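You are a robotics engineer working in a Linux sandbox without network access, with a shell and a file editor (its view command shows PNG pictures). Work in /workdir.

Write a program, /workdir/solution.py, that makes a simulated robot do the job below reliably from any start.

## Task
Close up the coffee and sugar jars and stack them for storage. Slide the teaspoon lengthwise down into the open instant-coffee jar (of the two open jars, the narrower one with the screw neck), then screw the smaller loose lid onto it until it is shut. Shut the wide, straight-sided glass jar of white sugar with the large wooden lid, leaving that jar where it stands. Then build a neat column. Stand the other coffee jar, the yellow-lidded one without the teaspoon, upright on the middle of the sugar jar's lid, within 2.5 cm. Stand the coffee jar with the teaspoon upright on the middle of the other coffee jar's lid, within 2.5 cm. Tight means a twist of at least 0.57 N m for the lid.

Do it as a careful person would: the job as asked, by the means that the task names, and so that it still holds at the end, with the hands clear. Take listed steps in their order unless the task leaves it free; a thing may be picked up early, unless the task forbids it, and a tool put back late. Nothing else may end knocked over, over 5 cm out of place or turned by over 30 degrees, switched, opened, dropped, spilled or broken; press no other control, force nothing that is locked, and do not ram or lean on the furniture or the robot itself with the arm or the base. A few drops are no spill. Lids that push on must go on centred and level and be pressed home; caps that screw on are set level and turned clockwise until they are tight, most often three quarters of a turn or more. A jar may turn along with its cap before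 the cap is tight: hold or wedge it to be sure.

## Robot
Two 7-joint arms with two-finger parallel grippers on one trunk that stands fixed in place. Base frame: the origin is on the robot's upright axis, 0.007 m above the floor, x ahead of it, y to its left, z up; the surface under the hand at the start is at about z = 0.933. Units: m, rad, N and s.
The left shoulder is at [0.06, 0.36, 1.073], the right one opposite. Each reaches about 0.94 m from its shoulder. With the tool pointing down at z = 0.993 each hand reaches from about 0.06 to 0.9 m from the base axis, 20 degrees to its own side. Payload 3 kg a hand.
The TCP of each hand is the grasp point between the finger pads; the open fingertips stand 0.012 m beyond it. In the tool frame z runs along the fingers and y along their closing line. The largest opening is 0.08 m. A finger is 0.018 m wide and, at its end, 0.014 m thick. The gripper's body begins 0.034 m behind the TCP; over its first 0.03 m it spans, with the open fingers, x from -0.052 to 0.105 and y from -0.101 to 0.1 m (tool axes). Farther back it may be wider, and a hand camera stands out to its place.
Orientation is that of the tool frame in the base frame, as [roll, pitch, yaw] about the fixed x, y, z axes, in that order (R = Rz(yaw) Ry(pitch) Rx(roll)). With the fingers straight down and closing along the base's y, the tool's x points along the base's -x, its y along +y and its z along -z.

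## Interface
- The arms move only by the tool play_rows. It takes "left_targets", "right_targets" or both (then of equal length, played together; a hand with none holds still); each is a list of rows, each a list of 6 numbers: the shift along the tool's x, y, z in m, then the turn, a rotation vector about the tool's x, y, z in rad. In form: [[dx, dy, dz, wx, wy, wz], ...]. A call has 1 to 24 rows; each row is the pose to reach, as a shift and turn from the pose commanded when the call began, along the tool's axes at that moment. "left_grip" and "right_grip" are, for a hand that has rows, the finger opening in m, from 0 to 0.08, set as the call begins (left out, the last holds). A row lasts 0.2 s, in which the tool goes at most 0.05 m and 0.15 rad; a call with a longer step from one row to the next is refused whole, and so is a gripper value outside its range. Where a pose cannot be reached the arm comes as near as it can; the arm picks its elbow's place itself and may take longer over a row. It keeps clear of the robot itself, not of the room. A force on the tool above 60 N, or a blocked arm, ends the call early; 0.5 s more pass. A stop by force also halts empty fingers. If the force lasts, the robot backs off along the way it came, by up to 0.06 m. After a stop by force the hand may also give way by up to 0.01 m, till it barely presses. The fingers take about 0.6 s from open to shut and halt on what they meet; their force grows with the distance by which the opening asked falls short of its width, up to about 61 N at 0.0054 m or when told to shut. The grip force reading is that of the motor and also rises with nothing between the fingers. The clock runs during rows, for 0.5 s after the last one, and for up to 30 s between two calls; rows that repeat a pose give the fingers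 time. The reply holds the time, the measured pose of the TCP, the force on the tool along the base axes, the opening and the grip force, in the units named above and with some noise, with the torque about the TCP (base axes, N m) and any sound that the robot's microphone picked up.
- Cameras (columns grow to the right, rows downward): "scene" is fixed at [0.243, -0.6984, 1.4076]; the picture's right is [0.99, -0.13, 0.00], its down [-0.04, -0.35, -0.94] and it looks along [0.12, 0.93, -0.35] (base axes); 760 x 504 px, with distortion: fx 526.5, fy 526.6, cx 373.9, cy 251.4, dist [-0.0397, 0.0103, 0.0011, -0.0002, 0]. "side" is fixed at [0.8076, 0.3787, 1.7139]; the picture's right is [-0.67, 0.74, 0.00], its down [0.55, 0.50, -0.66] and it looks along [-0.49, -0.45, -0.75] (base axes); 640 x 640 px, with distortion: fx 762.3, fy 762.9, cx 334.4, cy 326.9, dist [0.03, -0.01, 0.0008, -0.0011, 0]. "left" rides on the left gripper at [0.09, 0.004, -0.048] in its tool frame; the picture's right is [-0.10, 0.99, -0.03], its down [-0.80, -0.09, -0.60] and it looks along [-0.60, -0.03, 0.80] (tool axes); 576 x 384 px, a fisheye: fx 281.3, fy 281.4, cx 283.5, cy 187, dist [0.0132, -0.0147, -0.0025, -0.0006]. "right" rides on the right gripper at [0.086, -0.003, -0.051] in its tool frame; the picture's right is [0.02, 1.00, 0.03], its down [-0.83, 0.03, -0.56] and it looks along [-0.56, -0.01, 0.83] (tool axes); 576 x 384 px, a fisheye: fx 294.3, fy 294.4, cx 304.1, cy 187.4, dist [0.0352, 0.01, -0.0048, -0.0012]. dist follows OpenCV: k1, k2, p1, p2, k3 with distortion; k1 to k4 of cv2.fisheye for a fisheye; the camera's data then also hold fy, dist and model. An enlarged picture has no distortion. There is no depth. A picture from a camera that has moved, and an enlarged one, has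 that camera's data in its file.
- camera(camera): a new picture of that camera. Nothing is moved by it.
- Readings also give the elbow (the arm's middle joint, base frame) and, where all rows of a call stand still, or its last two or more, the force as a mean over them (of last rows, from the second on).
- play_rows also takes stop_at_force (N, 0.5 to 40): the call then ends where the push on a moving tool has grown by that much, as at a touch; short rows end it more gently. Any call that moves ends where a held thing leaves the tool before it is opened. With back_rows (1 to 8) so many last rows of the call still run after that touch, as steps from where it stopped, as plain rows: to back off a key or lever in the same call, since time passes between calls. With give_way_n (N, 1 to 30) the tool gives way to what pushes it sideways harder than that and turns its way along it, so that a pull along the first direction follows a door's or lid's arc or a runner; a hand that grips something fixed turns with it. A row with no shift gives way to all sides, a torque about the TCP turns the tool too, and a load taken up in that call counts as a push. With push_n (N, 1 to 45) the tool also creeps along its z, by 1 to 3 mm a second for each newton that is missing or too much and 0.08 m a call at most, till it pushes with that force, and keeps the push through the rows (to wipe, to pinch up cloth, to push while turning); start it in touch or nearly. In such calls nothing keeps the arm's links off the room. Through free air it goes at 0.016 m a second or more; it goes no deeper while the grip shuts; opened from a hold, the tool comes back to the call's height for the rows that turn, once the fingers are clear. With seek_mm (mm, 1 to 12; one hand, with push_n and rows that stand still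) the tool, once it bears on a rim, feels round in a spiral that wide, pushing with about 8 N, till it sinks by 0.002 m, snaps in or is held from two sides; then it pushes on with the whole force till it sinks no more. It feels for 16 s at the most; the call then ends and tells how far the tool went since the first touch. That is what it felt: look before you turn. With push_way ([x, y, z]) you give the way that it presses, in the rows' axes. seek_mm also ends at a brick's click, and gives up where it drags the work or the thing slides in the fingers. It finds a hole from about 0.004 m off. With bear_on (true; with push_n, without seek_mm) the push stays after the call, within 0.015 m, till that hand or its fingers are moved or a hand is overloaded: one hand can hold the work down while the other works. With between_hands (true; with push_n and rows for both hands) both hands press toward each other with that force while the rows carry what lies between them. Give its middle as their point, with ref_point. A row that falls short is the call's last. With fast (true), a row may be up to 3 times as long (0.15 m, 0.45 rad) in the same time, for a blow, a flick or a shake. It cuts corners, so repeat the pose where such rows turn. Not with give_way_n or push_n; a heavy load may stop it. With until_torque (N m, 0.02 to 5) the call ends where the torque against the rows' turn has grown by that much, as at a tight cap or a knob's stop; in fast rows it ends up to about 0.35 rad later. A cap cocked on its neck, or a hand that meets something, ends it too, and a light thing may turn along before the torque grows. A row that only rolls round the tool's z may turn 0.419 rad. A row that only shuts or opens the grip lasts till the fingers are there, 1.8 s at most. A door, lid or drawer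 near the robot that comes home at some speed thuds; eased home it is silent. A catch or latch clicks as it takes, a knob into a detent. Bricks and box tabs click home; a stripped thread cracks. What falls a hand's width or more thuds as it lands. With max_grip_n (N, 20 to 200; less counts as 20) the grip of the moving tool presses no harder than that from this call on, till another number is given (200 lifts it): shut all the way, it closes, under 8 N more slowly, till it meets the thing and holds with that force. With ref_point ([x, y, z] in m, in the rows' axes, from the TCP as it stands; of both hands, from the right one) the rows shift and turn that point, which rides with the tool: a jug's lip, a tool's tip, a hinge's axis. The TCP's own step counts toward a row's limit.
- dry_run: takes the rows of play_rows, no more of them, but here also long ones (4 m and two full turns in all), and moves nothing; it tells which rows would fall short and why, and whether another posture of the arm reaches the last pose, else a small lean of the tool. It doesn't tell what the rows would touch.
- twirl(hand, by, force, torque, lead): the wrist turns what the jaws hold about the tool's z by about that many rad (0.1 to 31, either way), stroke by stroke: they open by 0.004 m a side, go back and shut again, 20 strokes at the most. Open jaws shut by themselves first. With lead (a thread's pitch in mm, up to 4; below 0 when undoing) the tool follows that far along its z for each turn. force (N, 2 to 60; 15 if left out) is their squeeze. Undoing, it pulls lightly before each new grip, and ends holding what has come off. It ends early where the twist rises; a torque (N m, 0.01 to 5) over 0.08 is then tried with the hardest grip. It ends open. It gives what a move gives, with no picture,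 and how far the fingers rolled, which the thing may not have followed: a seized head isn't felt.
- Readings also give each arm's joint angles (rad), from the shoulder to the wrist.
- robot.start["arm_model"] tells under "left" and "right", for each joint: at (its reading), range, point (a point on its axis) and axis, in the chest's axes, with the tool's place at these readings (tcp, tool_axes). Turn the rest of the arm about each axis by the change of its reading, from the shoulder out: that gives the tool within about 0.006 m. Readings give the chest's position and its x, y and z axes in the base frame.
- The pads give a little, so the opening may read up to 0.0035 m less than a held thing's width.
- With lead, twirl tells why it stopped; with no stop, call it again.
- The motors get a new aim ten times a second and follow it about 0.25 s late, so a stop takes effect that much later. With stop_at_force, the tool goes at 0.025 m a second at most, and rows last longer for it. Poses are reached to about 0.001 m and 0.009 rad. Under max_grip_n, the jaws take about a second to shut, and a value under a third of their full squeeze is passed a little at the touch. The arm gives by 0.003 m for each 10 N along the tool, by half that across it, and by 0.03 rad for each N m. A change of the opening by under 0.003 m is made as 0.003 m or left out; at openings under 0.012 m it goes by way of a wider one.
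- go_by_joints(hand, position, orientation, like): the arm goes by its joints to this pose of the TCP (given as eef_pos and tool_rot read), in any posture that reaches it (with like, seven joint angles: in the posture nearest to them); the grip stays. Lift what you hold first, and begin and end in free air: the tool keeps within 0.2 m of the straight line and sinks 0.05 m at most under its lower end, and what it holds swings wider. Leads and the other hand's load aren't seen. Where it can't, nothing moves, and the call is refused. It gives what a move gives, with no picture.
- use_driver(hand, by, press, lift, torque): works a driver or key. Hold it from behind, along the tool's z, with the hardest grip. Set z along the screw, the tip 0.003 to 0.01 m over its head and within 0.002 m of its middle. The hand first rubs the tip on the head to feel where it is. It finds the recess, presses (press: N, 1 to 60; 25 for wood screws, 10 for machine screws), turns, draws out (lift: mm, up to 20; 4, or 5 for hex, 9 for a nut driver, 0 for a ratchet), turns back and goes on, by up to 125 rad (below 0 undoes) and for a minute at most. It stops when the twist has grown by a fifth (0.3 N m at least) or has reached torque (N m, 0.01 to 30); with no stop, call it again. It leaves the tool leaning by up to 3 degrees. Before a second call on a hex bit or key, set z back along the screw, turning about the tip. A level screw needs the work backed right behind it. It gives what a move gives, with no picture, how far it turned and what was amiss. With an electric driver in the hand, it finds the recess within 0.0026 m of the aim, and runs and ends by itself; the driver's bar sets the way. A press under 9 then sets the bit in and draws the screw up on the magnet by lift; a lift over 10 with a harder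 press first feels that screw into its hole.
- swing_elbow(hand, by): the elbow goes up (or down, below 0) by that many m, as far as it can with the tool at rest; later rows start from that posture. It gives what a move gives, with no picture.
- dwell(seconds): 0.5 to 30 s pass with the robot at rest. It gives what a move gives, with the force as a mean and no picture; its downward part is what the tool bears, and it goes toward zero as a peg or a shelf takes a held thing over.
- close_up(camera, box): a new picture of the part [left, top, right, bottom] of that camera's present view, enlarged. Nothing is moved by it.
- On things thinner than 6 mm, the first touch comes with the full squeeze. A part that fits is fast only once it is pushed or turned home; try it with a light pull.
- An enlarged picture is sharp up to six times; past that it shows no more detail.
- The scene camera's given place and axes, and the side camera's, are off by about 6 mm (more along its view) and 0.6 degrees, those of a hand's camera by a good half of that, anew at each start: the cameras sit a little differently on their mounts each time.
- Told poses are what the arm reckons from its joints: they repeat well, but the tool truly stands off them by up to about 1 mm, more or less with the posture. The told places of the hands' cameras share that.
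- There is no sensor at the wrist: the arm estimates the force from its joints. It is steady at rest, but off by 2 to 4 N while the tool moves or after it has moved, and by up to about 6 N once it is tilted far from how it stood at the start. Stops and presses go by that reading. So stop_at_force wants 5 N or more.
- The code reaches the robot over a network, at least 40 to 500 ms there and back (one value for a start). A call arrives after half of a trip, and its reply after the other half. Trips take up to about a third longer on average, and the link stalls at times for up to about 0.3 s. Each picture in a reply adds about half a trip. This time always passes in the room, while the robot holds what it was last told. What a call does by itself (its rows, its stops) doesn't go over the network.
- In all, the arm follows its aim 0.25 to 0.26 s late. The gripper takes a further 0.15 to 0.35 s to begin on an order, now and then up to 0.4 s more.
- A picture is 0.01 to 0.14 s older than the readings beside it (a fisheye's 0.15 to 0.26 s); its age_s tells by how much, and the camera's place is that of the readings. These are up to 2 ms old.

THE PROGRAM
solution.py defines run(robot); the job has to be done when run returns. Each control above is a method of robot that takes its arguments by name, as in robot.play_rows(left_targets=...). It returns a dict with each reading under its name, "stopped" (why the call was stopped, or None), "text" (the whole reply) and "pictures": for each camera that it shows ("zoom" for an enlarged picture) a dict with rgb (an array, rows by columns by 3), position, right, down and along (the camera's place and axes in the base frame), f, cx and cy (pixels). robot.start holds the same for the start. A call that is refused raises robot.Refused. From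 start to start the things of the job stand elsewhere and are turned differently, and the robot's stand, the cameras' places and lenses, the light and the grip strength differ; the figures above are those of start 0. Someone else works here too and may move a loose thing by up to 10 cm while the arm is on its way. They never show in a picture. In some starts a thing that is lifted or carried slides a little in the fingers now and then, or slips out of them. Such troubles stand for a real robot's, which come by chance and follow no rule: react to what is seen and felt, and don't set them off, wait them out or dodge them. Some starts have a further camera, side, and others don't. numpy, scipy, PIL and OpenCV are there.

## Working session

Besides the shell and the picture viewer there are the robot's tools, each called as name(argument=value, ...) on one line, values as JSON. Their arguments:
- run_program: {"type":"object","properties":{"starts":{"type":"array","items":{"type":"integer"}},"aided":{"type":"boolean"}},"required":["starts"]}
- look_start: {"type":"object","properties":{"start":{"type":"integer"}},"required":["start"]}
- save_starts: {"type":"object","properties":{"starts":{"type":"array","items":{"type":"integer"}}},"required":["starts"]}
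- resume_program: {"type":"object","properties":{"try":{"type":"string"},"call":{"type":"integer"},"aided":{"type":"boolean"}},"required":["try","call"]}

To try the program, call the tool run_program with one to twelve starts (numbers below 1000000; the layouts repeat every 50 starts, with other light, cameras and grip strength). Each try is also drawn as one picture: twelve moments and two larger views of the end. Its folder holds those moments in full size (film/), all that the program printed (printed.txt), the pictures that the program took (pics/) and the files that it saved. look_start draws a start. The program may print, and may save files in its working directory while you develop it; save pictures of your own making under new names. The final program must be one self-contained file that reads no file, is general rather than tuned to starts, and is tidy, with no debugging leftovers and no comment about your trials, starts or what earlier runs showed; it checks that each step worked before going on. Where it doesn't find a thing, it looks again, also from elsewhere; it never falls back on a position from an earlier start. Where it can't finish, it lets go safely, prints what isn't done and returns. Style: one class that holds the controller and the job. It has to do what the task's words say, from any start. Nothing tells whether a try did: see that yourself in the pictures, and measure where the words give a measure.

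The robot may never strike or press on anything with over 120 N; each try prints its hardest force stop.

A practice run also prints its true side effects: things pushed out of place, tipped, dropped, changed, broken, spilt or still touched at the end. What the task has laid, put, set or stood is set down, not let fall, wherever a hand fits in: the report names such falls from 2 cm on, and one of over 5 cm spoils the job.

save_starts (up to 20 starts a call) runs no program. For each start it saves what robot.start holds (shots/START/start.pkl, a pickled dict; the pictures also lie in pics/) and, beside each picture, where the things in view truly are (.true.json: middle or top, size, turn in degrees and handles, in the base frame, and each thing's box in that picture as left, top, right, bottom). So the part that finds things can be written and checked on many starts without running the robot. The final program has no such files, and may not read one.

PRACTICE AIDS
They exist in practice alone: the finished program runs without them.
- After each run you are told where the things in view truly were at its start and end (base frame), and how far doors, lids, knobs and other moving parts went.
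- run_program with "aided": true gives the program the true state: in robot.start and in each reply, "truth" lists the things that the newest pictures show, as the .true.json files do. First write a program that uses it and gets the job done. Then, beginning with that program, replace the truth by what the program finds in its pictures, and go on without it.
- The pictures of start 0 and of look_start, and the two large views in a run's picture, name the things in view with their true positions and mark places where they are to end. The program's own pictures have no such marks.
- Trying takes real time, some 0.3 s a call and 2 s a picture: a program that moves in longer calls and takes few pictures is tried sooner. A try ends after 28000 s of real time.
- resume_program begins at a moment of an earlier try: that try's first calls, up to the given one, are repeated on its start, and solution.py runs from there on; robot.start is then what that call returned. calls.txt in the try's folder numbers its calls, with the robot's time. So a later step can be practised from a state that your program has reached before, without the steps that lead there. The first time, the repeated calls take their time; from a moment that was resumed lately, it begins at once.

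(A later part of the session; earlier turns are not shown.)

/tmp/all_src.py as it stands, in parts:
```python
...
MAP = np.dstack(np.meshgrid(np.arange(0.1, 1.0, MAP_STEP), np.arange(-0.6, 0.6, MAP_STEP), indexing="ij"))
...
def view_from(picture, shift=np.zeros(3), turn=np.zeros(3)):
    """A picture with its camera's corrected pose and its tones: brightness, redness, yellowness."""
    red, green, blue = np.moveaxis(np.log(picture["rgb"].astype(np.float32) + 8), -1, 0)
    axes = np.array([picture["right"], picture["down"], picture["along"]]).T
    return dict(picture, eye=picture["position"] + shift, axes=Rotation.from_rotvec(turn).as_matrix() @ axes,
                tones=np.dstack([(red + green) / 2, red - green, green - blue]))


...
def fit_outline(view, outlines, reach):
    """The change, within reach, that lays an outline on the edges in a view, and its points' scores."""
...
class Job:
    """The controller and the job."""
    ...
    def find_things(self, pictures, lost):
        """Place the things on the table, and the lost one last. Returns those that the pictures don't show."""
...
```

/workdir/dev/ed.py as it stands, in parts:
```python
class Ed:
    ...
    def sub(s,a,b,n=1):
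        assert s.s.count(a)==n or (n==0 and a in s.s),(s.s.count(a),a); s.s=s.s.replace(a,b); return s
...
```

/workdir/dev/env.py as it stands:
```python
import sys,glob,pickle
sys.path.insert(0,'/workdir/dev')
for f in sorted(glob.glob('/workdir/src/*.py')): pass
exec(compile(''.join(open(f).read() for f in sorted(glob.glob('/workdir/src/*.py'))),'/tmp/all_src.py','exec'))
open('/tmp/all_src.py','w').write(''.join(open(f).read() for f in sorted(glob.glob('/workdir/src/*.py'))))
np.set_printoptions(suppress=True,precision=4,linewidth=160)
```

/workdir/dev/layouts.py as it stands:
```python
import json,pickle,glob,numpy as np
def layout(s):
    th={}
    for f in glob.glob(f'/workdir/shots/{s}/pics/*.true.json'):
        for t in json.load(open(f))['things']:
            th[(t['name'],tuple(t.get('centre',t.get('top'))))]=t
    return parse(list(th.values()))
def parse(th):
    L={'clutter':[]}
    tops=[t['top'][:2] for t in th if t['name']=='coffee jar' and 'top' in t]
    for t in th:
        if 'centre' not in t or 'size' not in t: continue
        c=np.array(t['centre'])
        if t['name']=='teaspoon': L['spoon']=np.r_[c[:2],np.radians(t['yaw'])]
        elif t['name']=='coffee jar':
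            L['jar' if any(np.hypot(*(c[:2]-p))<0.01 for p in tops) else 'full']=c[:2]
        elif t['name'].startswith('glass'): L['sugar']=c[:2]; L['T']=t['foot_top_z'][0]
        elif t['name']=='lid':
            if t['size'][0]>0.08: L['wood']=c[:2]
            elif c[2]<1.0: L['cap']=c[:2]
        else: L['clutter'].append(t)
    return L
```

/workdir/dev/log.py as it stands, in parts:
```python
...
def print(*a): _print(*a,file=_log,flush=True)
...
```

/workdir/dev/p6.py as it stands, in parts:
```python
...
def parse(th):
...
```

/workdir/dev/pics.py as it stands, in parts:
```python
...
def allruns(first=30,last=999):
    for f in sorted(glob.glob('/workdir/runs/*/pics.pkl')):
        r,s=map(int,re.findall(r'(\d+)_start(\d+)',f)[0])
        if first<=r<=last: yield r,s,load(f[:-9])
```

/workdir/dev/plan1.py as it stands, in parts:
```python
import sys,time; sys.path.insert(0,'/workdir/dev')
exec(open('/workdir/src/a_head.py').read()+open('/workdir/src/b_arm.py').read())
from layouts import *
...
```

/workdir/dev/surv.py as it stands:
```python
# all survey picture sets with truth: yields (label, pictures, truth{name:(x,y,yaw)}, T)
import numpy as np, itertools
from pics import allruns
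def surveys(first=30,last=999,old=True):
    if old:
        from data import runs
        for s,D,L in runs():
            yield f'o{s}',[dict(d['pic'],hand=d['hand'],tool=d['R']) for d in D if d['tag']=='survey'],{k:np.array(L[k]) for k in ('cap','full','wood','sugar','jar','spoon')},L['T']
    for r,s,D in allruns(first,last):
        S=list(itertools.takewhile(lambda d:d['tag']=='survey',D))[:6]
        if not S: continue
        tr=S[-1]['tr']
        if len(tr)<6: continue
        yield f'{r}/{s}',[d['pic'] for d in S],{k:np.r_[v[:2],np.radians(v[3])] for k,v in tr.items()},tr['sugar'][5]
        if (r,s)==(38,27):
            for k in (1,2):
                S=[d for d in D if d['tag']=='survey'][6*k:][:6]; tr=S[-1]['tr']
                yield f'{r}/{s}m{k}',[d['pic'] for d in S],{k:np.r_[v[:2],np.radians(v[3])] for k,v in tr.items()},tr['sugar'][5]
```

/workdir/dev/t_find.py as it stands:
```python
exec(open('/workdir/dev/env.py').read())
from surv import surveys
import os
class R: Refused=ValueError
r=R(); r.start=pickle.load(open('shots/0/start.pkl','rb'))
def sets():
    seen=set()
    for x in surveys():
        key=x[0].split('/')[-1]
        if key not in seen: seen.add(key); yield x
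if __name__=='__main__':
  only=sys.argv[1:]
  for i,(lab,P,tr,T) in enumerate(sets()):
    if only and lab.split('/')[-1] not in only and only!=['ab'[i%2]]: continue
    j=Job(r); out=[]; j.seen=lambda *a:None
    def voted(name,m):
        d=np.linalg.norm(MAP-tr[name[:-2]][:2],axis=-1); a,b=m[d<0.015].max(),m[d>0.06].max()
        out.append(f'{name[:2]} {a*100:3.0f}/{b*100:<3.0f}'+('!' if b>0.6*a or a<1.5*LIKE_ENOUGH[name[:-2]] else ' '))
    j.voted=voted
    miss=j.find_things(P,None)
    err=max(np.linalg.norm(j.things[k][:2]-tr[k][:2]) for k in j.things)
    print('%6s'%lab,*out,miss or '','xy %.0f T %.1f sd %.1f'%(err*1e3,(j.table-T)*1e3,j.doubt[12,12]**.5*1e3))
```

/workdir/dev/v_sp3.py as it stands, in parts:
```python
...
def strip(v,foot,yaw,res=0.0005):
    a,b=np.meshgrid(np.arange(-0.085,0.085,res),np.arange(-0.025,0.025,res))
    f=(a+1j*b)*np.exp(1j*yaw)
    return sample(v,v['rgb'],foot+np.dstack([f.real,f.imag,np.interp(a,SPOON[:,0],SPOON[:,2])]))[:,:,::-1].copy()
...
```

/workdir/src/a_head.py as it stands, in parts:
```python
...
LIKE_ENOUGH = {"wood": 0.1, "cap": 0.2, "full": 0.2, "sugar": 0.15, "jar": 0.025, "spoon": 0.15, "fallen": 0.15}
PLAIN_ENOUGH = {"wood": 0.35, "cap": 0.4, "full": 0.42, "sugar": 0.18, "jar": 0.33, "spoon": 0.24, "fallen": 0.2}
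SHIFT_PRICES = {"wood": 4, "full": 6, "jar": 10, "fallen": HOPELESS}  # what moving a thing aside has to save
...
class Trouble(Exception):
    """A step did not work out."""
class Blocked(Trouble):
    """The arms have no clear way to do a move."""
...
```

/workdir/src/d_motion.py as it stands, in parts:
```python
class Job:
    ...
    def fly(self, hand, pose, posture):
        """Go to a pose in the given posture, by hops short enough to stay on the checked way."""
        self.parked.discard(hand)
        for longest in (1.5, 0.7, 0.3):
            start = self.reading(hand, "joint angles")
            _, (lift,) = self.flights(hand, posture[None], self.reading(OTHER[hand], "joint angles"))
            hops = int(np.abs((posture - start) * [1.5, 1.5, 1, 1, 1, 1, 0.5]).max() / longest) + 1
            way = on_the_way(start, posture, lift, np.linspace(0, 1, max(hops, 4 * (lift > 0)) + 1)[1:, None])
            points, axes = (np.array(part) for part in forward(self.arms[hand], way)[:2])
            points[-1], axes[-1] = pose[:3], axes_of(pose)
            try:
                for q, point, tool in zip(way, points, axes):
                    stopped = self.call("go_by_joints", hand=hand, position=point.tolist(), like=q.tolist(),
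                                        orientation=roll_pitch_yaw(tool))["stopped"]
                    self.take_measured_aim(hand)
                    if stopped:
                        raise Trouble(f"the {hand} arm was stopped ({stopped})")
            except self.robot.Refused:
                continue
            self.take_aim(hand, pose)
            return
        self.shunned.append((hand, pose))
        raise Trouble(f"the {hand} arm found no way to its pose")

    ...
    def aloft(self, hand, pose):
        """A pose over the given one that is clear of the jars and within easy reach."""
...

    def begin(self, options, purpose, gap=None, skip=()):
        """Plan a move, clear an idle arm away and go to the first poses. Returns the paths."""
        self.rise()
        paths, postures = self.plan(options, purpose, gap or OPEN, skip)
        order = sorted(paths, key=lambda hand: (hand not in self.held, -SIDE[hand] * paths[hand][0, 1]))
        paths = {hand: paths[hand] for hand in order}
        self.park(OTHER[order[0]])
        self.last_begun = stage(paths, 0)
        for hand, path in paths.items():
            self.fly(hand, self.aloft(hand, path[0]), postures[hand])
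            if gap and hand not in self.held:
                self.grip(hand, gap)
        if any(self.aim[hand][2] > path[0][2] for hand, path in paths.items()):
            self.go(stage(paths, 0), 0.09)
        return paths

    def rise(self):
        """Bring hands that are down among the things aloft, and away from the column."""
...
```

```bash
cd /workdir && grep -n "grains" src/c_vision.py && cat > dev/t_runner.py <<'E'
exec(open('/workdir/dev/t_find.py').read().split("if __name__")[0])
from layouts import layout
only=sys.argv[1:]
for lab,P,tr,T in sets():
    key=lab.split('/')[-1]
    if key not in only: continue
    j=Job(r); j.seen=lambda *a:None
    L=layout(int(key.strip('o'))%50)
    def voted(name,m):
        if name[:-2]!='sugar': return
        d=np.linalg.norm(MAP-tr['sugar'][:2],axis=-1); i=np.unravel_index((m*(d>0.06)).argmax(),m.shape); p=MAP[i]
        c={k:v[:2] for k,v in tr.items()}; c.update({t['name']:np.array(t['centre'][:2]) for t in L['clutter']})
        k=min(c,key=lambda k:np.linalg.norm(c[k]-p))
        print(lab,'%.2f %.2f'%(m[d<0.015].max(),m[i]),p,k,'%.3f'%np.linalg.norm(c[k]-p))
    j.voted=voted; j.find_things(P,None)
E
python dev/t_runner.py 81 2 11 76 o0 75 o13 83 o5
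```

```text
54:            "grains": (ramp(rough, 0.002, 0.008) * ramp(yellow + red, 0.22, 0.06) * ramp(bright, -0.8, -0.5)
131:        return share("grains", 0.113, 0, 0.04) * roundness(view, foot + 0.113, 0.041, 0.055) ** 0.5
o0 0.35 0.23 [0.382 0.168] jar 0.012
o5 0.37 0.22 [0.397 0.084] jar 0.010
o13 0.27 0.17 [0.64  0.042] jar 0.004
30/11 0.29 0.21 [0.622 0.177] jar 0.010
44/2 0.29 0.23 [0.316 0.105] jar 0.005
44/75 0.44 0.28 [0.391 0.183] jar 0.010
44/76 0.35 0.25 [0.406 0.168] jar 0.012
50/81 0.36 0.29 [0.415 0.162] jar 0.006
50/83 0.42 0.25 [0.451 0.222] jar 0.009
```

```bash
cd /workdir && cat dev/pics.py && cat > dev/t_swap.py <<'E'
exec(open('/workdir/dev/env.py').read())
from pics import allruns
Q={}
for r,s,D in allruns(44,50):
    for d in D:
        if d['tag']=='inspect' and d['name'] in('jar','sugar') and d['looks'][d['name']]==d['name'] and 'spoon' in d['looks'] and not d['held']:
            p=d['pic']; v=view_from(p,*(d['mount'][p['hand']].reshape(2,3)@p['tool'].T))
            for look in('jar','sugar'):
                c,sc=fit_outline(v,partial(round_outlines,look,d['things'][d['name']],v['eye']),(.014,.014,0))
                Q.setdefault((d['name'],look),[]).append(sc.mean())
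for k,q in Q.items(): print(k,len(q),np.percentile(q,[0,5,50,95,100]).round(2))
E
time python dev/t_swap.py
```

```text
import pickle,glob,re,cv2
def load(folder):
    out=[]
    with open(folder+'/pics.pkl','rb') as f:
        while True:
            try: d=pickle.load(f)
            except EOFError: return out
            d['pic']['rgb']=cv2.imdecode(d['pic']['rgb'],1); out.append(d)
def allruns(first=30,last=999):
    for f in sorted(glob.glob('/workdir/runs/*/pics.pkl')):
        r,s=map(int,re.findall(r'(\d+)_start(\d+)',f)[0])
        if first<=r<=last: yield r,s,load(f[:-9])
('sugar', 'jar') 46 [0.1  0.11 0.13 0.17 0.18]
('sugar', 'sugar') 46 [0.37 0.39 0.49 0.58 0.6 ]
('jar', 'jar') 48 [0.53 0.6  0.7  0.76 0.77]
('jar', 'sugar') 48 [0.08 0.09 0.11 0.16 0.17]
real	0m13.458s
user	0m13.402s
sys	0m0.236s
```

```bash
cd /workdir && python - <<'E'
import glob,re,numpy as np
Q={}
for f in glob.glob('runs/0[3-5]*/log.txt'):
    r=int(f[5:8])
    if r<36: continue
    for l in open(f):
        m=re.match(r'\s+fit (\w+) .* q ([-\d.]+)',l)
        if m: Q.setdefault(m[1],[]).append((float(m[2]),f[5:-8]))
for k,q in Q.items():
    a=np.array([x[0] for x in q]); print(k,len(a),np.histogram(a,np.arange(0,.85,.05))[0])
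print(sorted(Q['sugar'])[:12])
E
grep -h "there?" runs/04[0-9]*/log.txt runs/050*/log.txt | grep spoon | sed 's/.*q \([0-9.]*\).*/\1/' | sort | head -20 | tr '\n' ' '
```

```text
wood 970 [  1   1   2   0   0   0   5   6   6  16  49  83 211 363 142  84]
cap 550 [  0   0   0   0   0   3  19   1   3   0   4   4  10  79 120 243]
full 755 [  2   2   2   0   0   0   1   1   7  31   4   4  12 180 328 180]
spoon 283 [18 19 20  6  5 22 26 33 52 51 25  6  0  0  0  0]
jar 754 [  3   2   1   0   0   0   0   0   6  11  38  56  57 232 265  83]
sugar 202 [ 0  0  0  0  0  1  3  5 18 48 65 57  5  0  0  0]
[(0.29, '036_start13'), (0.31, '038_start21'), (0.31, '040_start33'), (0.35, '044_start72'), (0.37, '044_start2'), (0.37, '044_start2'), (0.37, '044_start2'), (0.37, '044_start2'), (0.38, '044_start74'), (0.41, '036_start13'), (0.41, '044_start74'), (0.41, '050_start87')]
0.04 0.05 0.17 0.19 0.20 0.20 0.24 0.25 0.25 0.26 0.26 0.29 0.30 0.30 0.31 0.32 0.32 0.33 0.33 0.33 
```

```bash
cd /workdir && grep "there?" runs/03[6-9]*/log.txt runs/04[0-9]*/log.txt runs/050*/log.txt | grep False | sed 's#runs/##; s#/log.txt:##'
```

```text
036_start12  there? 32 spoon False [   4.1   -8.5 3227.3] q 0.05 true err 40.1 -37.7 10.6 yaw 0.4
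036_start12  there? 74 spoon False [-4.4 -6.4  0. ] q 0.32 true err -0.5 0.5 10.9 yaw 1.4
036_start12  there? 87 spoon False [ -2.9  -5.1 -38.6] q 0.41 true err -0.7 0.7 10.6 yaw 3.2
036_start12  there? 100 spoon False [ -2.7  -4.7 -32.9] q 0.40 true err -0.8 0.7 10.5 yaw 3.0
036_start12  there? 117 spoon False [-6.  -7.3 -7.1] q 0.31 true err -0.7 0.8 10.5 yaw 1.4
036_start12  there? 130 spoon False [ -3.2  -5.2 -35.7] q 0.41 true err -0.7 0.8 10.5 yaw 3.1
036_start12  there? 299 wood False [ 1.1 -5.   0. ] q 0.38 true err -0.3 0.9 1.8
038_start27  there? 34 spoon False [  3.3 -12.7 171.4] q 0.12 true err -41.2 41.7 -2.0 yaw -2.4
040_start29  there? 113 spoon False [ -10.    -8.8 -151.4] q 0.04 true err -81.9 14.9 5.1 yaw 2.3
040_start30  there? 48 spoon False [-5.5 -0.4 54.3] q 0.17 true err 1.3 0.3 -0.1 yaw 0.2
040_start35  there? 44 spoon False [  3.9 -11.9  11.4] q 0.05 true err 66.1 -59.9 2.7 yaw -1.8
044_start75  there? 100 spoon False [-2.2  1.8 31.4] q 0.20 true err 1.0 -0.0 15.3 yaw 1.7
044_start75  there? 112 spoon False [-2.3  2.6 14.3] q 0.19 true err 0.8 -0.3 15.1 yaw 3.4
044_start75  there? 124 spoon False [-2.5  1.7  0. ] q 0.20 true err 0.7 -0.3 15.0 yaw 3.8
050_start79  there? 111 spoon False [0.7 1.4 2.9] q 0.24 true err 0.3 0.2 -0.1 yaw -0.2
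050_start80  there? 79 jar False [-8.3  4.7  0. ] q 0.44 true err 0.4 0.1 -0.3
```

```bash
cd /workdir && python - <<'E'
import sys; sys.path.insert(0,'dev')
from ed import Ed
with Ed('src/a_head.py') as e:
    e.sub('"sugar": 0.18, "jar": 0.33','"sugar": 0.23, "jar": 0.33')
with Ed('src/d_motion.py') as e:
    e.sub('raise Trouble(f"the {hand} arm found no way to its pose")','raise Blocked(f"the {hand} arm found no way to its pose")')
    e.sub('def begin(self, options, purpose, gap=None, skip=()):','def begin(self, options, purpose, gap=None, skip=(), spare_tries=2):')
    e.sub('''            self.fly(hand, self.aloft(hand, path[0]), postures[hand])
''','''            try:
                self.fly(hand, self.aloft(hand, path[0]), postures[hand])
            except Blocked:
                if not spare_tries:
                    raise
                self.shunned.append((hand, path[0]))
                return self.begin(options, purpose, gap, skip, spare_tries - 1)
''')
E
dev/mk.sh dev/seeing.py && python -c "import ast;ast.parse(open('solution.py').read())" && cat dev/log.py | head -70
```

```text
# ======== dev only
import pickle, time
np.set_printoptions(suppress=True, precision=4, linewidth=200)
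_print=print; _log=open('log.txt','w')
def print(*a): _print(*a,file=_log,flush=True)
def say(*a): _print(*a); print(*a)
class Logged(Job):
    VERBOSE=True
    def __init__(s, robot):
        s.n=0; s.tr={}; s.inhand={}; s.t0=time.process_time(); s.data=[]
        super().__init__(robot)
        s.track(robot.start)
    def note(s,purpose,costs):
        print(f'  plan {purpose}: best {costs.min():.2f} ok {(costs<50).sum()}/{len(costs)} cpu {time.process_time()-s.t0:.0f}')
    def track(s,rep):
        th=[t for t in rep.get('truth') or [] if 'centre' in t and 'size' in t]
        tops=[t['top'][:2] for t in rep.get('truth') or [] if t['name']=='coffee jar' and 'top' in t]
        new={}
        val=lambda t: np.r_[t['centre'],t['yaw'],t['tilt'],t['foot_top_z']]
        for t in th:
            c=np.array(t['centre'])
            if t['name']=='teaspoon': new['spoon']=val(t)
            elif t['name'].startswith('glass'): new['sugar']=val(t)
            elif t['name']=='lid' and max(t['size'])>0.09: new['wood']=val(t)
        js=[t for t in th if t['name']=='coffee jar']
        for t in js:
            c=np.array(t['centre'])
            if 'jar' in s.tr and 'full' in s.tr:
                if len(js)==2:
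                    o=np.array([u for u in js if u is not t][0]['centre']); d=lambda a,k: np.linalg.norm(a-s.tr[k][:3])**0.5
                    k='jar' if d(c,'jar')+d(o,'full')<d(c,'full')+d(o,'jar') else 'full'
                else: k='jar' if np.linalg.norm(c-s.tr['jar'][:3])<np.linalg.norm(c-s.tr['full'][:3]) else 'full'
            else: k='jar' if any(np.hypot(*(c[:2]-p))<0.01 for p in tops) else 'full'
            new[k]=val(t)
        f=new.get('full',s.tr.get('full'))
        for t in th:
            if t['name']=='lid' and max(t['size'])<0.09 and f is not None and np.linalg.norm(np.array(t['centre'])-f[:3]-[0,0,0.072])>0.035: new['cap']=val(t)
        out=[]
        for k,v in new.items():
            o=s.tr.get(k)
            if o is None or np.abs(v[:3]-o[:3]).max()>0.0005 or np.abs(v[3:5]-o[3:5]).max()>0.5:
                rel=''
                for h in HANDS:
                    d=(v[:3]-s.reading(h,'eef_pos'))@s.tool_axes(h)
                    if np.linalg.norm(d)<0.11: rel+=f' in {h[0]} {(d*1000).round(0)}'
                out.append(f'      ~ {k} {v[:3]} yaw {v[3]:.0f} tilt {v[4]:.0f} z {v[5:]}{rel}')
            s.tr[k]=v
            for h in HANDS:
                d=(v[:3]-s.reading(h,'eef_pos'))@s.tool_axes(h); key=(k,h)
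                if s.held.get(h)==k or (k=='wood' and np.linalg.norm(d)<0.07 and np.linalg.norm(s.reading(h,'contact_force')[:2])>7):
                    if key in s.inhand and np.linalg.norm(d-s.inhand[key])>0.0035 and v[5]-s.table>0.005: say(f'  slide {s.n} {k} {h[0]} {((d-s.inhand[key])*1000).round(0)} tilt {v[4]:.0f} h {v[5]-s.table:.2f}')
                    s.inhand[key]=d
                else: s.inhand.pop(key,None)
            if o is not None and np.linalg.norm(v[:2]-o[:2])>0.004 and k in s.things and k not in s.held.values() and not getattr(s,'dragging',0) and not (k=='wood' and any(a=='wood' for a,b in s.inhand)):
                say(f'  moved {s.n} {k} {((v-o)[:3]*1000).round(0)} yaw {v[3]-o[3]:.0f} tilt {v[4]:.0f} hands {[round(float(np.linalg.norm(o[:3]-s.reading(h,"eef_pos"))),2) for h in HANDS]}')
        if out: print('\n'.join(out))
    def call(s,control,**a):
        s.n+=1
        try: rep=super().call(control,**a)
        except s.robot.Refused as e:
            print(s.n,control,'REFUSED',e,a if control!='play_rows' else ''); raise
        hs=[h for h in HANDS if h+'_targets' in a or a.get('hand')==h]
        if len(s.held)==2: hs=HANDS
        r=s.reading
        txt=' | '.join(f"{h[0]} {r(h,'eef_pos')} h{np.degrees(s.measured(h)[3]):.0f} t{np.degrees(s.measured(h)[4]):.0f} F{r(h,'contact_force')} Tz {r(h,'torque')[2]} g {r(h,'finger_gap')}" for h in hs)
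        for l in rep['text'].split('\n'):
            if 'heard' in l and (s.lid_caught is False or 'snap' not in l): say('  ',s.n,l)
        extra=[l for l in rep['text'].split('\n') if 'heard' in l or 'reach' in l or (control=='twirl' and not l.startswith(('left_','right_','chest','head')))]
        print(s.n,f"{rep.get('t',0):.0f}s",control[:6],txt,('STOP '+rep['stopped'][:150]) if rep['stopped'] else '',extra or '')
```

run_program(starts=[85,204,312,223,230,129,238,304,221,236,69,313], aided=true)

```text
start 85: the program ran to its end; ended at 655 s after 335 calls; force stops 0; side effects: none; picture: runs/056_start85/film.png
truly, at the start (base frame, m): teaspoon middle [0.367, -0.05, 0.939], turned 47.0 degrees; coffee jar top [0.302, 0.104, 0.936], turned 145.0 degrees; coffee jar middle [0.302, 0.104, 1.013], turned 145.0 degrees; glass storage jar middle [0.337, -0.387, 1.014], turned 78.0 degrees; coffee jar middle [0.541, -0.157, 1.013], turned 34.0 degrees; lid middle [0.306, -0.224, 0.944], turned -91.0 degrees; lid middle [0.541, -0.157, 1.085], turned 34.0 degrees; spray bottle trigger middle [0.707, -0.571, 1.157], turned to -0.0 degrees (shut 0.0, open 20.0); lid middle [0.542, 0.132, 0.945], turned -90.0 degrees
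truly, at the end (base frame, m): teaspoon middle [0.338, -0.387, 1.345], turned -28.0 degrees; coffee jar top [0.335, -0.386, 1.281], turned 91.0 degrees; coffee jar middle [0.334, -0.386, 1.359], turned 91.0 degrees; glass storage jar middle [0.337, -0.387, 1.014], turned 78.0 degrees; coffee jar middle [0.337, -0.389, 1.192], turned -46.0 degrees; lid middle [0.337, -0.387, 1.098], turned -92.0 degrees; lid middle [0.337, -0.389, 1.264], turned -46.0 degrees; lid middle [0.334, -0.386, 1.431], turned -67.0 degrees; spray bottle trigger middle [0.707, -0.571, 1.157], turned to -0.0 degrees (shut 0.0, open 20.0)
truly, parts that move: spray bottle trigger turns from 0 (shut) to 20 (open) degrees: -0 at the start, -0 to -0 on the way, -0 at the end
  drag 173 [ 0.32 -0.08]
The job is done.
END 335 caught True wood [0, 0, 84] full [0, -2, 94] jar [-3, 3, 167] cap [0, 0, 72] spoon [4, -1, -14] [168, 169]  c0:0 j0:-3 f90:0 j90:-6

start 204: the program ran to its end; ended at 687 s after 326 calls; force stops 0; side effects: none; picture: runs/056_start204/film.png
truly, at the start (base frame, m): teaspoon middle [0.418, -0.016, 0.94], turned -155.0 degrees; coffee jar top [0.556, 0.146, 0.937], turned -146.0 degrees; coffee jar middle [0.556, 0.146, 1.015], turned -146.0 degrees; glass storage jar middle [0.666, -0.18, 1.015], turned -1.0 degrees; coffee jar middle [0.69, 0.064, 1.015], turned 142.0 degrees; lid middle [0.484, -0.159, 0.946], turned -86.0 degrees; lid middle [0.69, 0.064, 1.087], turned 142.0 degrees
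truly, at the end (base frame, m): teaspoon middle [0.667, -0.182, 1.346], turned -90.0 degrees; coffee jar top [0.668, -0.179, 1.283], turned 91.0 degrees; coffee jar middle [0.668, -0.179, 1.36], turned 91.0 degrees; glass storage jar middle [0.666, -0.18, 1.015], turned -1.0 degrees; coffee jar middle [0.667, -0.179, 1.194], turned 142.0 degrees; lid middle [0.666, -0.18, 1.1], turned -88.0 degrees; lid middle [0.667, -0.179, 1.266], turned 142.0 degrees; lid middle [0.668, -0.179, 1.432], turned 121.0 degrees
truly, parts that move: spray bottle trigger turns from 0 (shut) to 20 (open) degrees: -0 at the start, -0 to -0 on the way, -0 at the end
The job is done.
END 326 caught True wood [0, 0, 85] full [1, 1, 94] jar [1, 0, 166] cap [0, 0, 72] spoon [-1, -3, -14] [98, 149]  c0:0 j0:-4 f90:0 j90:0

start 312: the program ran to its end; ended at 675 s after 337 calls; force stops 0; side effects: none; picture: runs/056_start312/film.png
truly, at the start (base frame, m): teaspoon middle [0.308, 0.223, 0.957], turned 46.0 degrees; coffee jar middle [0.429, 0.162, 1.031], turned -85.0 degrees; glass storage jar middle [0.503, -0.127, 1.032], turned -81.0 degrees; coffee jar middle [0.558, 0.134, 1.031], turned 67.0 degrees; lid middle [0.341, -0.099, 0.962], turned -86.0 degrees; lid middle [0.558, 0.134, 1.103], turned 67.0 degrees; lid middle [0.503, 0.281, 0.963], turned -86.0 degrees
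truly, at the end (base frame, m): teaspoon middle [0.505, -0.125, 1.363], turned 100.0 degrees; coffee jar top [0.505, -0.128, 1.299], turned -107.0 degrees; coffee jar middle [0.505, -0.128, 1.377], turned -107.0 degrees; glass storage jar middle [0.504, -0.127, 1.032], turned -81.0 degrees; coffee jar middle [0.504, -0.128, 1.211], turned 67.0 degrees; lid middle [0.504, -0.127, 1.116], turned -88.0 degrees; lid middle [0.504, -0.128, 1.283], turned 67.0 degrees; lid middle [0.505, -0.128, 1.449], turned 138.0 degrees; enamel mug middle [0.434, -0.43, 0.99], turned -88.0 degrees
truly, parts that move: spray bottle trigger turns from 0 (shut) to 20 (open) degrees: -0 at the start, -0 to -0 on the way, -0 at the end
Trouble 110 while setting the cap on that jar: the left hand has lost its firm hold
   321 heard: pop
The job is done.
END 337 caught True wood [0, 0, 84] full [0, -1, 95] jar [1, 0, 166] cap [0, 0, 72] spoon [0, 3, -14] [205, 179]  c0:142 c0:0 j0:0 f90:0 j90:0

start 223: the program ran to its end; ended at 655 s after 313 calls; force stops 0; side effects: none; picture: runs/056_start223/film.png
truly, at the start (base frame, m): teaspoon middle [0.261, 0.174, 0.942], turned -70.0 degrees; coffee jar middle [0.289, 0.327, 1.016], turned 160.0 degrees; glass storage jar middle [0.51, -0.108, 1.017], turned 153.0 degrees; coffee jar middle [0.467, 0.046, 1.016], turned -101.0 degrees; lid middle [0.298, -0.115, 0.948], turned -83.0 degrees; lid middle [0.467, 0.046, 1.088], turned -101.0 degrees; lid middle [0.483, 0.273, 0.948], turned -88.0 degrees; badly stained scouring sponge middle [0.634, 0.486, 0.955]
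truly, at the end (base frame, m): teaspoon middle [0.508, -0.104, 1.348], turned 158.0 degrees; coffee jar top [0.511, -0.108, 1.285], turned 163.0 degrees; coffee jar middle [0.511, -0.108, 1.363], turned 163.0 degrees; glass storage jar middle [0.51, -0.107, 1.017], turned 153.0 degrees; coffee jar middle [0.51, -0.108, 1.196], turned -61.0 degrees; lid middle [0.51, -0.107, 1.102], turned -84.0 degrees; lid middle [0.51, -0.108, 1.268], turned -61.0 degrees; lid middle [0.511, -0.108, 1.435], turned -43.0 degrees; enamel mug middle [0.352, -0.406, 0.975], turned -131.0 degrees
truly, parts that move: spray bottle trigger turns from 0 (shut) to 20 (open) degrees: -0 at the start, -0 to -0 on the way, -0 at the end
The job is done.
END 313 caught True wood [0, 0, 85] full [0, -1, 94] jar [1, 0, 167] cap [0, 0, 72] spoon [-3, 4, -15] [155, 154]  c0:0 j0:0 f90:0 j90:0

start 230: the program ran to its end; ended at 713 s after 342 calls; force stops 0; side effects: none; picture: runs/056_start230/film.png
truly, at the start (base frame, m): teaspoon middle [0.3, 0.015, 0.944], turned 64.0 degrees; coffee jar top [0.381, 0.168, 0.941], turned -118.0 degrees; coffee jar middle [0.381, 0.168, 1.019], turned -118.0 degrees; glass storage jar middle [0.446, -0.295, 1.019], turned 55.0 degrees; coffee jar middle [0.575, 0.086, 1.019], turned 61.0 degrees; lid middle [0.358, -0.133, 0.95], turned -82.0 degrees; lid middle [0.575, 0.086, 1.091], turned 61.0 degrees; lid middle [0.529, 0.257, 0.95], turned -80.0 degrees
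truly, at the end (base frame, m): teaspoon middle [0.449, -0.297, 1.35], turned -29.0 degrees; coffee jar top [0.446, -0.295, 1.287], turned -118.0 degrees; coffee jar middle [0.446, -0.295, 1.365], turned -118.0 degrees; glass storage jar middle [0.446, -0.295, 1.019], turned 55.0 degrees; coffee jar middle [0.446, -0.296, 1.198], turned -19.0 degrees; lid middle [0.446, -0.295, 1.104], turned -116.0 degrees; lid middle [0.446, -0.296, 1.27], turned -19.0 degrees; lid middle [0.446, -0.295, 1.437], turned -97.0 degrees; enamel mug middle [0.448, -0.534, 0.977], turned -60.0 degrees
truly, parts that move: spray bottle trigger turns from 0 (shut) to 20 (open) degrees: -0 at the start, -0 to -0 on the way, -0 at the end
  drag 184 [ 0.42 -0.08]
The job is done.
END 342 caught True wood [0, 0, 85] full [0, -1, 94] jar [0, 1, 167] cap [0, 0, 72] spoon [3, -2, -15] [183, 187]  c0:0 j0:0 f90:0 j90:0

start 129: the program ran to its end; ended at 744 s after 318 calls; force stops 0; side effects: none; picture: runs/056_start129/film.png
truly, at the start (base frame, m): teaspoon middle [0.297, 0.029, 0.952], turned -8.0 degrees; coffee jar top [0.269, 0.121, 0.948], turned -54.0 degrees; coffee jar middle [0.269, 0.121, 1.026], turned -54.0 degrees; glass storage jar middle [0.498, -0.097, 1.026], turned 128.0 degrees; coffee jar middle [0.553, 0.094, 1.026], turned -45.0 degrees; lid middle [0.331, -0.099, 0.957], turned -82.0 degrees; lid middle [0.553, 0.094, 1.098], turned -45.0 degrees; spray bottle trigger middle [0.778, -0.384, 1.17], turned to -0.0 degrees (shut 0.0, open 20.0)
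truly, at the end (base frame, m): teaspoon middle [0.499, -0.094, 1.357], turned 58.0 degrees; coffee jar top [0.496, -0.096, 1.294], turned -149.0 degrees; coffee jar middle [0.496, -0.096, 1.372], turned -149.0 degrees; glass storage jar middle [0.499, -0.097, 1.026], turned 128.0 degrees; coffee jar middle [0.499, -0.097, 1.205], turned -44.0 degrees; lid middle [0.499, -0.097, 1.111], turned -79.0 degrees; lid middle [0.499, -0.097, 1.277], turned -44.0 degrees; enamel mug middle [0.37, -0.481, 0.984], turned -70.0 degrees; lid middle [0.496, -0.096, 1.444], turned -100.0 degrees
truly, parts that move: spray bottle trigger turns from 0 (shut) to 20 (open) degrees: -0 at the start, -0 to -0 on the way, -0 at the end
The job is done.
END 318 caught True wood [0, 0, 85] full [0, 0, 94] jar [-3, 1, 167] cap [0, 0, 72] spoon [3, 2, -15] [76, 120]  c0:0 j0:0 f90:0 j90:0

start 238: the program ran to its end; ended at 598 s after 306 calls; force stops 0; side effects: none; picture: runs/056_start238/film.png
truly, at the start (base frame, m): teaspoon middle [0.342, 0.046, 0.953], turned 132.0 degrees; coffee jar top [0.358, 0.274, 0.95], turned -75.0 degrees; coffee jar middle [0.358, 0.274, 1.028], turned -75.0 degrees; glass storage jar middle [0.543, -0.169, 1.028], turned 96.0 degrees; coffee jar middle [0.564, -0.013, 1.028], turned -112.0 degrees; lid middle [0.337, -0.187, 0.959], turned -88.0 degrees; lid middle [0.564, -0.013, 1.1], turned -112.0 degrees; lid middle [0.543, 0.192, 0.959], turned -92.0 degrees; badly stained scouring sponge middle [0.7, 0.4, 0.967]
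truly, at the end (base frame, m): teaspoon middle [0.545, -0.165, 1.359], turned 37.0 degrees; coffee jar top [0.543, -0.168, 1.296], turned -115.0 degrees; coffee jar middle [0.543, -0.168, 1.374], turned -115.0 degrees; glass storage jar middle [0.543, -0.168, 1.028], turned 96.0 degrees; coffee jar middle [0.543, -0.168, 1.207], turned -112.0 degrees; lid middle [0.543, -0.168, 1.113], turned -88.0 degrees; lid middle [0.543, -0.168, 1.279], turned -112.0 degrees; lid middle [0.543, -0.168, 1.446], turned -66.0 degrees; enamel mug middle [0.422, -0.56, 0.986], turned -134.0 degrees
truly, parts that move: spray bottle trigger turns from 0 (shut) to 20 (open) degrees: -0 at the start, -0 to -0 on the way, -0 at the end
   291 heard: pop
The job is done.
END 306 caught True wood [0, 0, 85] full [0, 0, 94] jar [0, 0, 167] cap [0, 0, 72] spoon [2, 3, -15] [135, 138]  c0:0 j0:0 f90:0 j90:0

start 304: the program ran to its end; ended at 630 s after 331 calls; force stops 0; side effects: none; picture: runs/056_start304/film.png
truly, at the start (base frame, m): teaspoon middle [0.418, -0.016, 0.94], turned -155.0 degrees; coffee jar top [0.556, 0.146, 0.937], turned -146.0 degrees; coffee jar middle [0.556, 0.146, 1.015], turned -146.0 degrees; glass storage jar middle [0.666, -0.18, 1.015], turned -1.0 degrees; coffee jar middle [0.69, 0.064, 1.015], turned 142.0 degrees; lid middle [0.484, -0.159, 0.946], turned -86.0 degrees; lid middle [0.69, 0.064, 1.087], turned 142.0 degrees
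truly, at the end (base frame, m): teaspoon middle [0.665, -0.181, 1.346], turned -88.0 degrees; coffee jar top [0.664, -0.178, 1.283], turned 90.0 degrees; coffee jar middle [0.664, -0.178, 1.36], turned 90.0 degrees; glass storage jar middle [0.667, -0.18, 1.015], turned -1.0 degrees; coffee jar middle [0.667, -0.18, 1.194], turned 142.0 degrees; lid middle [0.666, -0.18, 1.1], turned -88.0 degrees; lid middle [0.667, -0.18, 1.266], turned 142.0 degrees; lid middle [0.663, -0.178, 1.432], turned 119.0 degrees
truly, parts that move: spray bottle trigger turns from 0 (shut) to 20 (open) degrees: -0 at the start, -0 to -0 on the way, -0 at the end
The job is done.
END 331 caught True wood [-1, 0, 85] full [1, 0, 94] jar [-3, 2, 166] cap [-1, 0, 72] spoon [1, -3, -14] [119, 134]  c0:0 j0:-2 f90:0 j90:0

start 221: the program ran to its end; ended at 714 s after 351 calls; force stops 0; side effects: none; picture: runs/056_start221/film.png
truly, at the start (base frame, m): teaspoon middle [0.398, -0.005, 0.954], turned 133.0 degrees; coffee jar top [0.433, 0.156, 0.951], turned 95.0 degrees; coffee jar middle [0.433, 0.156, 1.028], turned 95.0 degrees; glass storage jar middle [0.598, -0.022, 1.029], turned 17.0 degrees; coffee jar middle [0.718, 0.041, 1.028], turned -87.0 degrees; lid middle [0.464, -0.14, 0.959], turned -88.0 degrees; lid middle [0.718, 0.041, 1.1], turned -87.0 degrees; lid middle [0.667, 0.223, 0.96], turned -90.0 degrees
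truly, at the end (base frame, m): teaspoon middle [0.602, -0.021, 1.36], turned -17.0 degrees; coffee jar top [0.599, -0.019, 1.297], turned 15.0 degrees; coffee jar middle [0.599, -0.019, 1.374], turned 15.0 degrees; glass storage jar middle [0.598, -0.022, 1.029], turned 17.0 degrees; coffee jar middle [0.599, -0.02, 1.208], turned -87.0 degrees; lid middle [0.598, -0.022, 1.113], turned -88.0 degrees; lid middle [0.599, -0.02, 1.28], turned -87.0 degrees; enamel mug middle [0.505, -0.472, 0.987], turned -118.0 degrees
truly, parts that move: spray bottle trigger turns from 0 (shut) to 20 (open) degrees: -0 at the start, -0 to -0 on the way, -0 at the end
  moved 44 spoon [ 48. -23.   0.] yaw 0 tilt 0 hands [0.67, 0.07]
  there? 46 spoon False [  0.1   6.7 -42.9] q 0.11 true err -47.2 23.2 3.1 yaw -0.0
  survey 78 7 wo 0.40/0.14 ca 0.57/0.19 fu 0.43/0.01 su 0.43/0.29 ja 0.19/0.05 sp 0.96/0.16 []
  moved 127 spoon [ 7. 12. -6.] yaw 0 tilt 66 hands [0.14, 0.75]
  slide 232 wood l [-2.  0. -3.] tilt 5 h 0.15
  slide 232 wood r [ 2. -0.  3.] tilt 5 h 0.15
  slide 331 jar l [ 4.  1. -1.] tilt 0 h 0.38
The job is done.
END 351 caught True wood [0, 0, 84] full [1, 2, 95] jar [0, 1, 166] cap [0, 0, 72] spoon [3, -2, -14] [82, 98]  c0:0 j0:0 f50:0 j90:-12

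start 236: the program ran to its end; ended at 890 s after 379 calls; force stops 0; side effects: none; picture: runs/056_start236/film.png
truly, at the start (base frame, m): teaspoon middle [0.224, 0.199, 0.948], turned 113.0 degrees; coffee jar top [0.272, 0.021, 0.944], turned -84.0 degrees; coffee jar middle [0.272, 0.021, 1.022], turned -84.0 degrees; glass storage jar middle [0.364, -0.264, 1.022], turned 16.0 degrees; coffee jar middle [0.503, -0.036, 1.022], turned -126.0 degrees; lid middle [0.275, -0.106, 0.953], turned -95.0 degrees; lid middle [0.503, -0.036, 1.094], turned -126.0 degrees; spray bottle trigger middle [0.702, -0.434, 1.166], turned to -0.0 degrees (shut 0.0, open 20.0); spray bottle middle [0.714, -0.47, 1.076], turned -71.0 degrees; saucer middle [0.565, -0.315, 0.951], turned -139.0 degrees; lid middle [0.487, 0.246, 0.953], turned -86.0 degrees
truly, at the end (base frame, m): teaspoon middle [0.361, -0.263, 1.353], turned 162.0 degrees; coffee jar top [0.364, -0.264, 1.29], turned -167.0 degrees; coffee jar middle [0.364, -0.264, 1.368], turned -167.0 degrees; glass storage jar middle [0.364, -0.264, 1.022], turned 16.0 degrees; coffee jar middle [0.364, -0.264, 1.201], turned 154.0 degrees; lid middle [0.364, -0.264, 1.107], turned -94.0 degrees; lid middle [0.364, -0.264, 1.273], turned 154.0 degrees; lid middle [0.364, -0.264, 1.44], turned -80.0 degrees; enamel mug middle [0.361, -0.491, 0.98], turned -112.0 degrees
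truly, parts that move: spray bottle trigger turns from 0 (shut) to 20 (open) degrees: -0 at the start, -0 to -0 on the way, -0 at the end
  drag 180 [0.28 0.02]
  moved 327 jar [ 7. 15.  0.] yaw -18 tilt 0 hands [0.08, 0.36]
The job is done.
END 379 caught True wood [0, 0, 85] full [0, 0, 94] jar [0, 0, 167] cap [0, 0, 72] spoon [-3, 1, -15] [95, 107]  c0:0 j0:0 f90:0 j90:0 j90:0

start 69: the program ran to its end; ended at 789 s after 344 calls; force stops 0; side effects: none; picture: runs/056_start69/film.png
truly, at the start (base frame, m): teaspoon middle [0.217, 0.053, 0.95], turned -108.0 degrees; coffee jar top [0.312, 0.201, 0.947], turned 135.0 degrees; coffee jar middle [0.312, 0.201, 1.025], turned 135.0 degrees; glass storage jar middle [0.335, -0.334, 1.025], turned -104.0 degrees; coffee jar middle [0.491, -0.043, 1.025], turned -78.0 degrees; lid middle [0.284, -0.193, 0.956], turned -92.0 degrees; lid middle [0.491, -0.043, 1.097], turned -78.0 degrees; spray bottle trigger middle [0.719, -0.488, 1.168], turned to -0.0 degrees (shut 0.0, open 20.0)
truly, at the end (base frame, m): teaspoon middle [0.341, -0.336, 1.356], turned -65.0 degrees; coffee jar top [0.335, -0.335, 1.293], turned -138.0 degrees; coffee jar middle [0.335, -0.335, 1.37], turned -138.0 degrees; glass storage jar middle [0.335, -0.334, 1.025], turned -104.0 degrees; coffee jar middle [0.335, -0.334, 1.204], turned -78.0 degrees; lid middle [0.335, -0.334, 1.11], turned -93.0 degrees; lid middle [0.335, -0.334, 1.276], turned -78.0 degrees; lid middle [0.335, -0.335, 1.442], turned 51.0 degrees
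truly, parts that move: spray bottle trigger turns from 0 (shut) to 20 (open) degrees: -0 at the start, -0 to -0 on the way, -0 at the end
  drag 175 [ 0.28 -0.04]
   327 heard: pop
The job is done.
END 344 caught True wood [0, 0, 85] full [0, 0, 94] jar [0, -1, 166] cap [0, 0, 72] spoon [6, -1, -14] [143, 168]  c0:0 j0:0 f90:0 j90:0

start 313: the program ran to its end; ended at 786 s after 385 calls; force stops 0; side effects: none; picture: runs/056_start313/film.png
truly, at the start (base frame, m): teaspoon middle [0.495, 0.128, 0.947], turned -141.0 degrees; coffee jar middle [0.637, 0.039, 1.021], turned -56.0 degrees; glass storage jar middle [0.733, -0.232, 1.022], turned 46.0 degrees; coffee jar middle [0.687, -0.084, 1.021], turned -149.0 degrees; lid middle [0.515, -0.242, 0.953], turned -88.0 degrees; lid middle [0.687, -0.084, 1.093], turned -149.0 degrees
truly, at the end (base frame, m): teaspoon middle [0.732, -0.231, 1.353], turned 102.0 degrees; coffee jar top [0.733, -0.235, 1.29], turned -107.0 degrees; coffee jar middle [0.733, -0.235, 1.367], turned -107.0 degrees; glass storage jar middle [0.733, -0.232, 1.022], turned 46.0 degrees; coffee jar middle [0.734, -0.234, 1.201], turned -149.0 degrees; lid middle [0.733, -0.233, 1.107], turned -90.0 degrees; lid middle [0.734, -0.234, 1.273], turned -149.0 degrees
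truly, parts that move: spray bottle trigger turns from 0 (shut) to 20 (open) degrees: -0 at the start, -0 to -0 on the way, -0 at the end
  drag 185 [ 0.6  -0.38]
  drag 209 [ 0.56 -0.28]
The job is done.
END 385 caught True wood [0, -1, 85] full [1, -1, 94] jar [-1, -1, 166] cap [0, 0, 72] spoon [-1, 4, -14] [173, 161]  c0:0 j0:0 f90:0 j90:0
```

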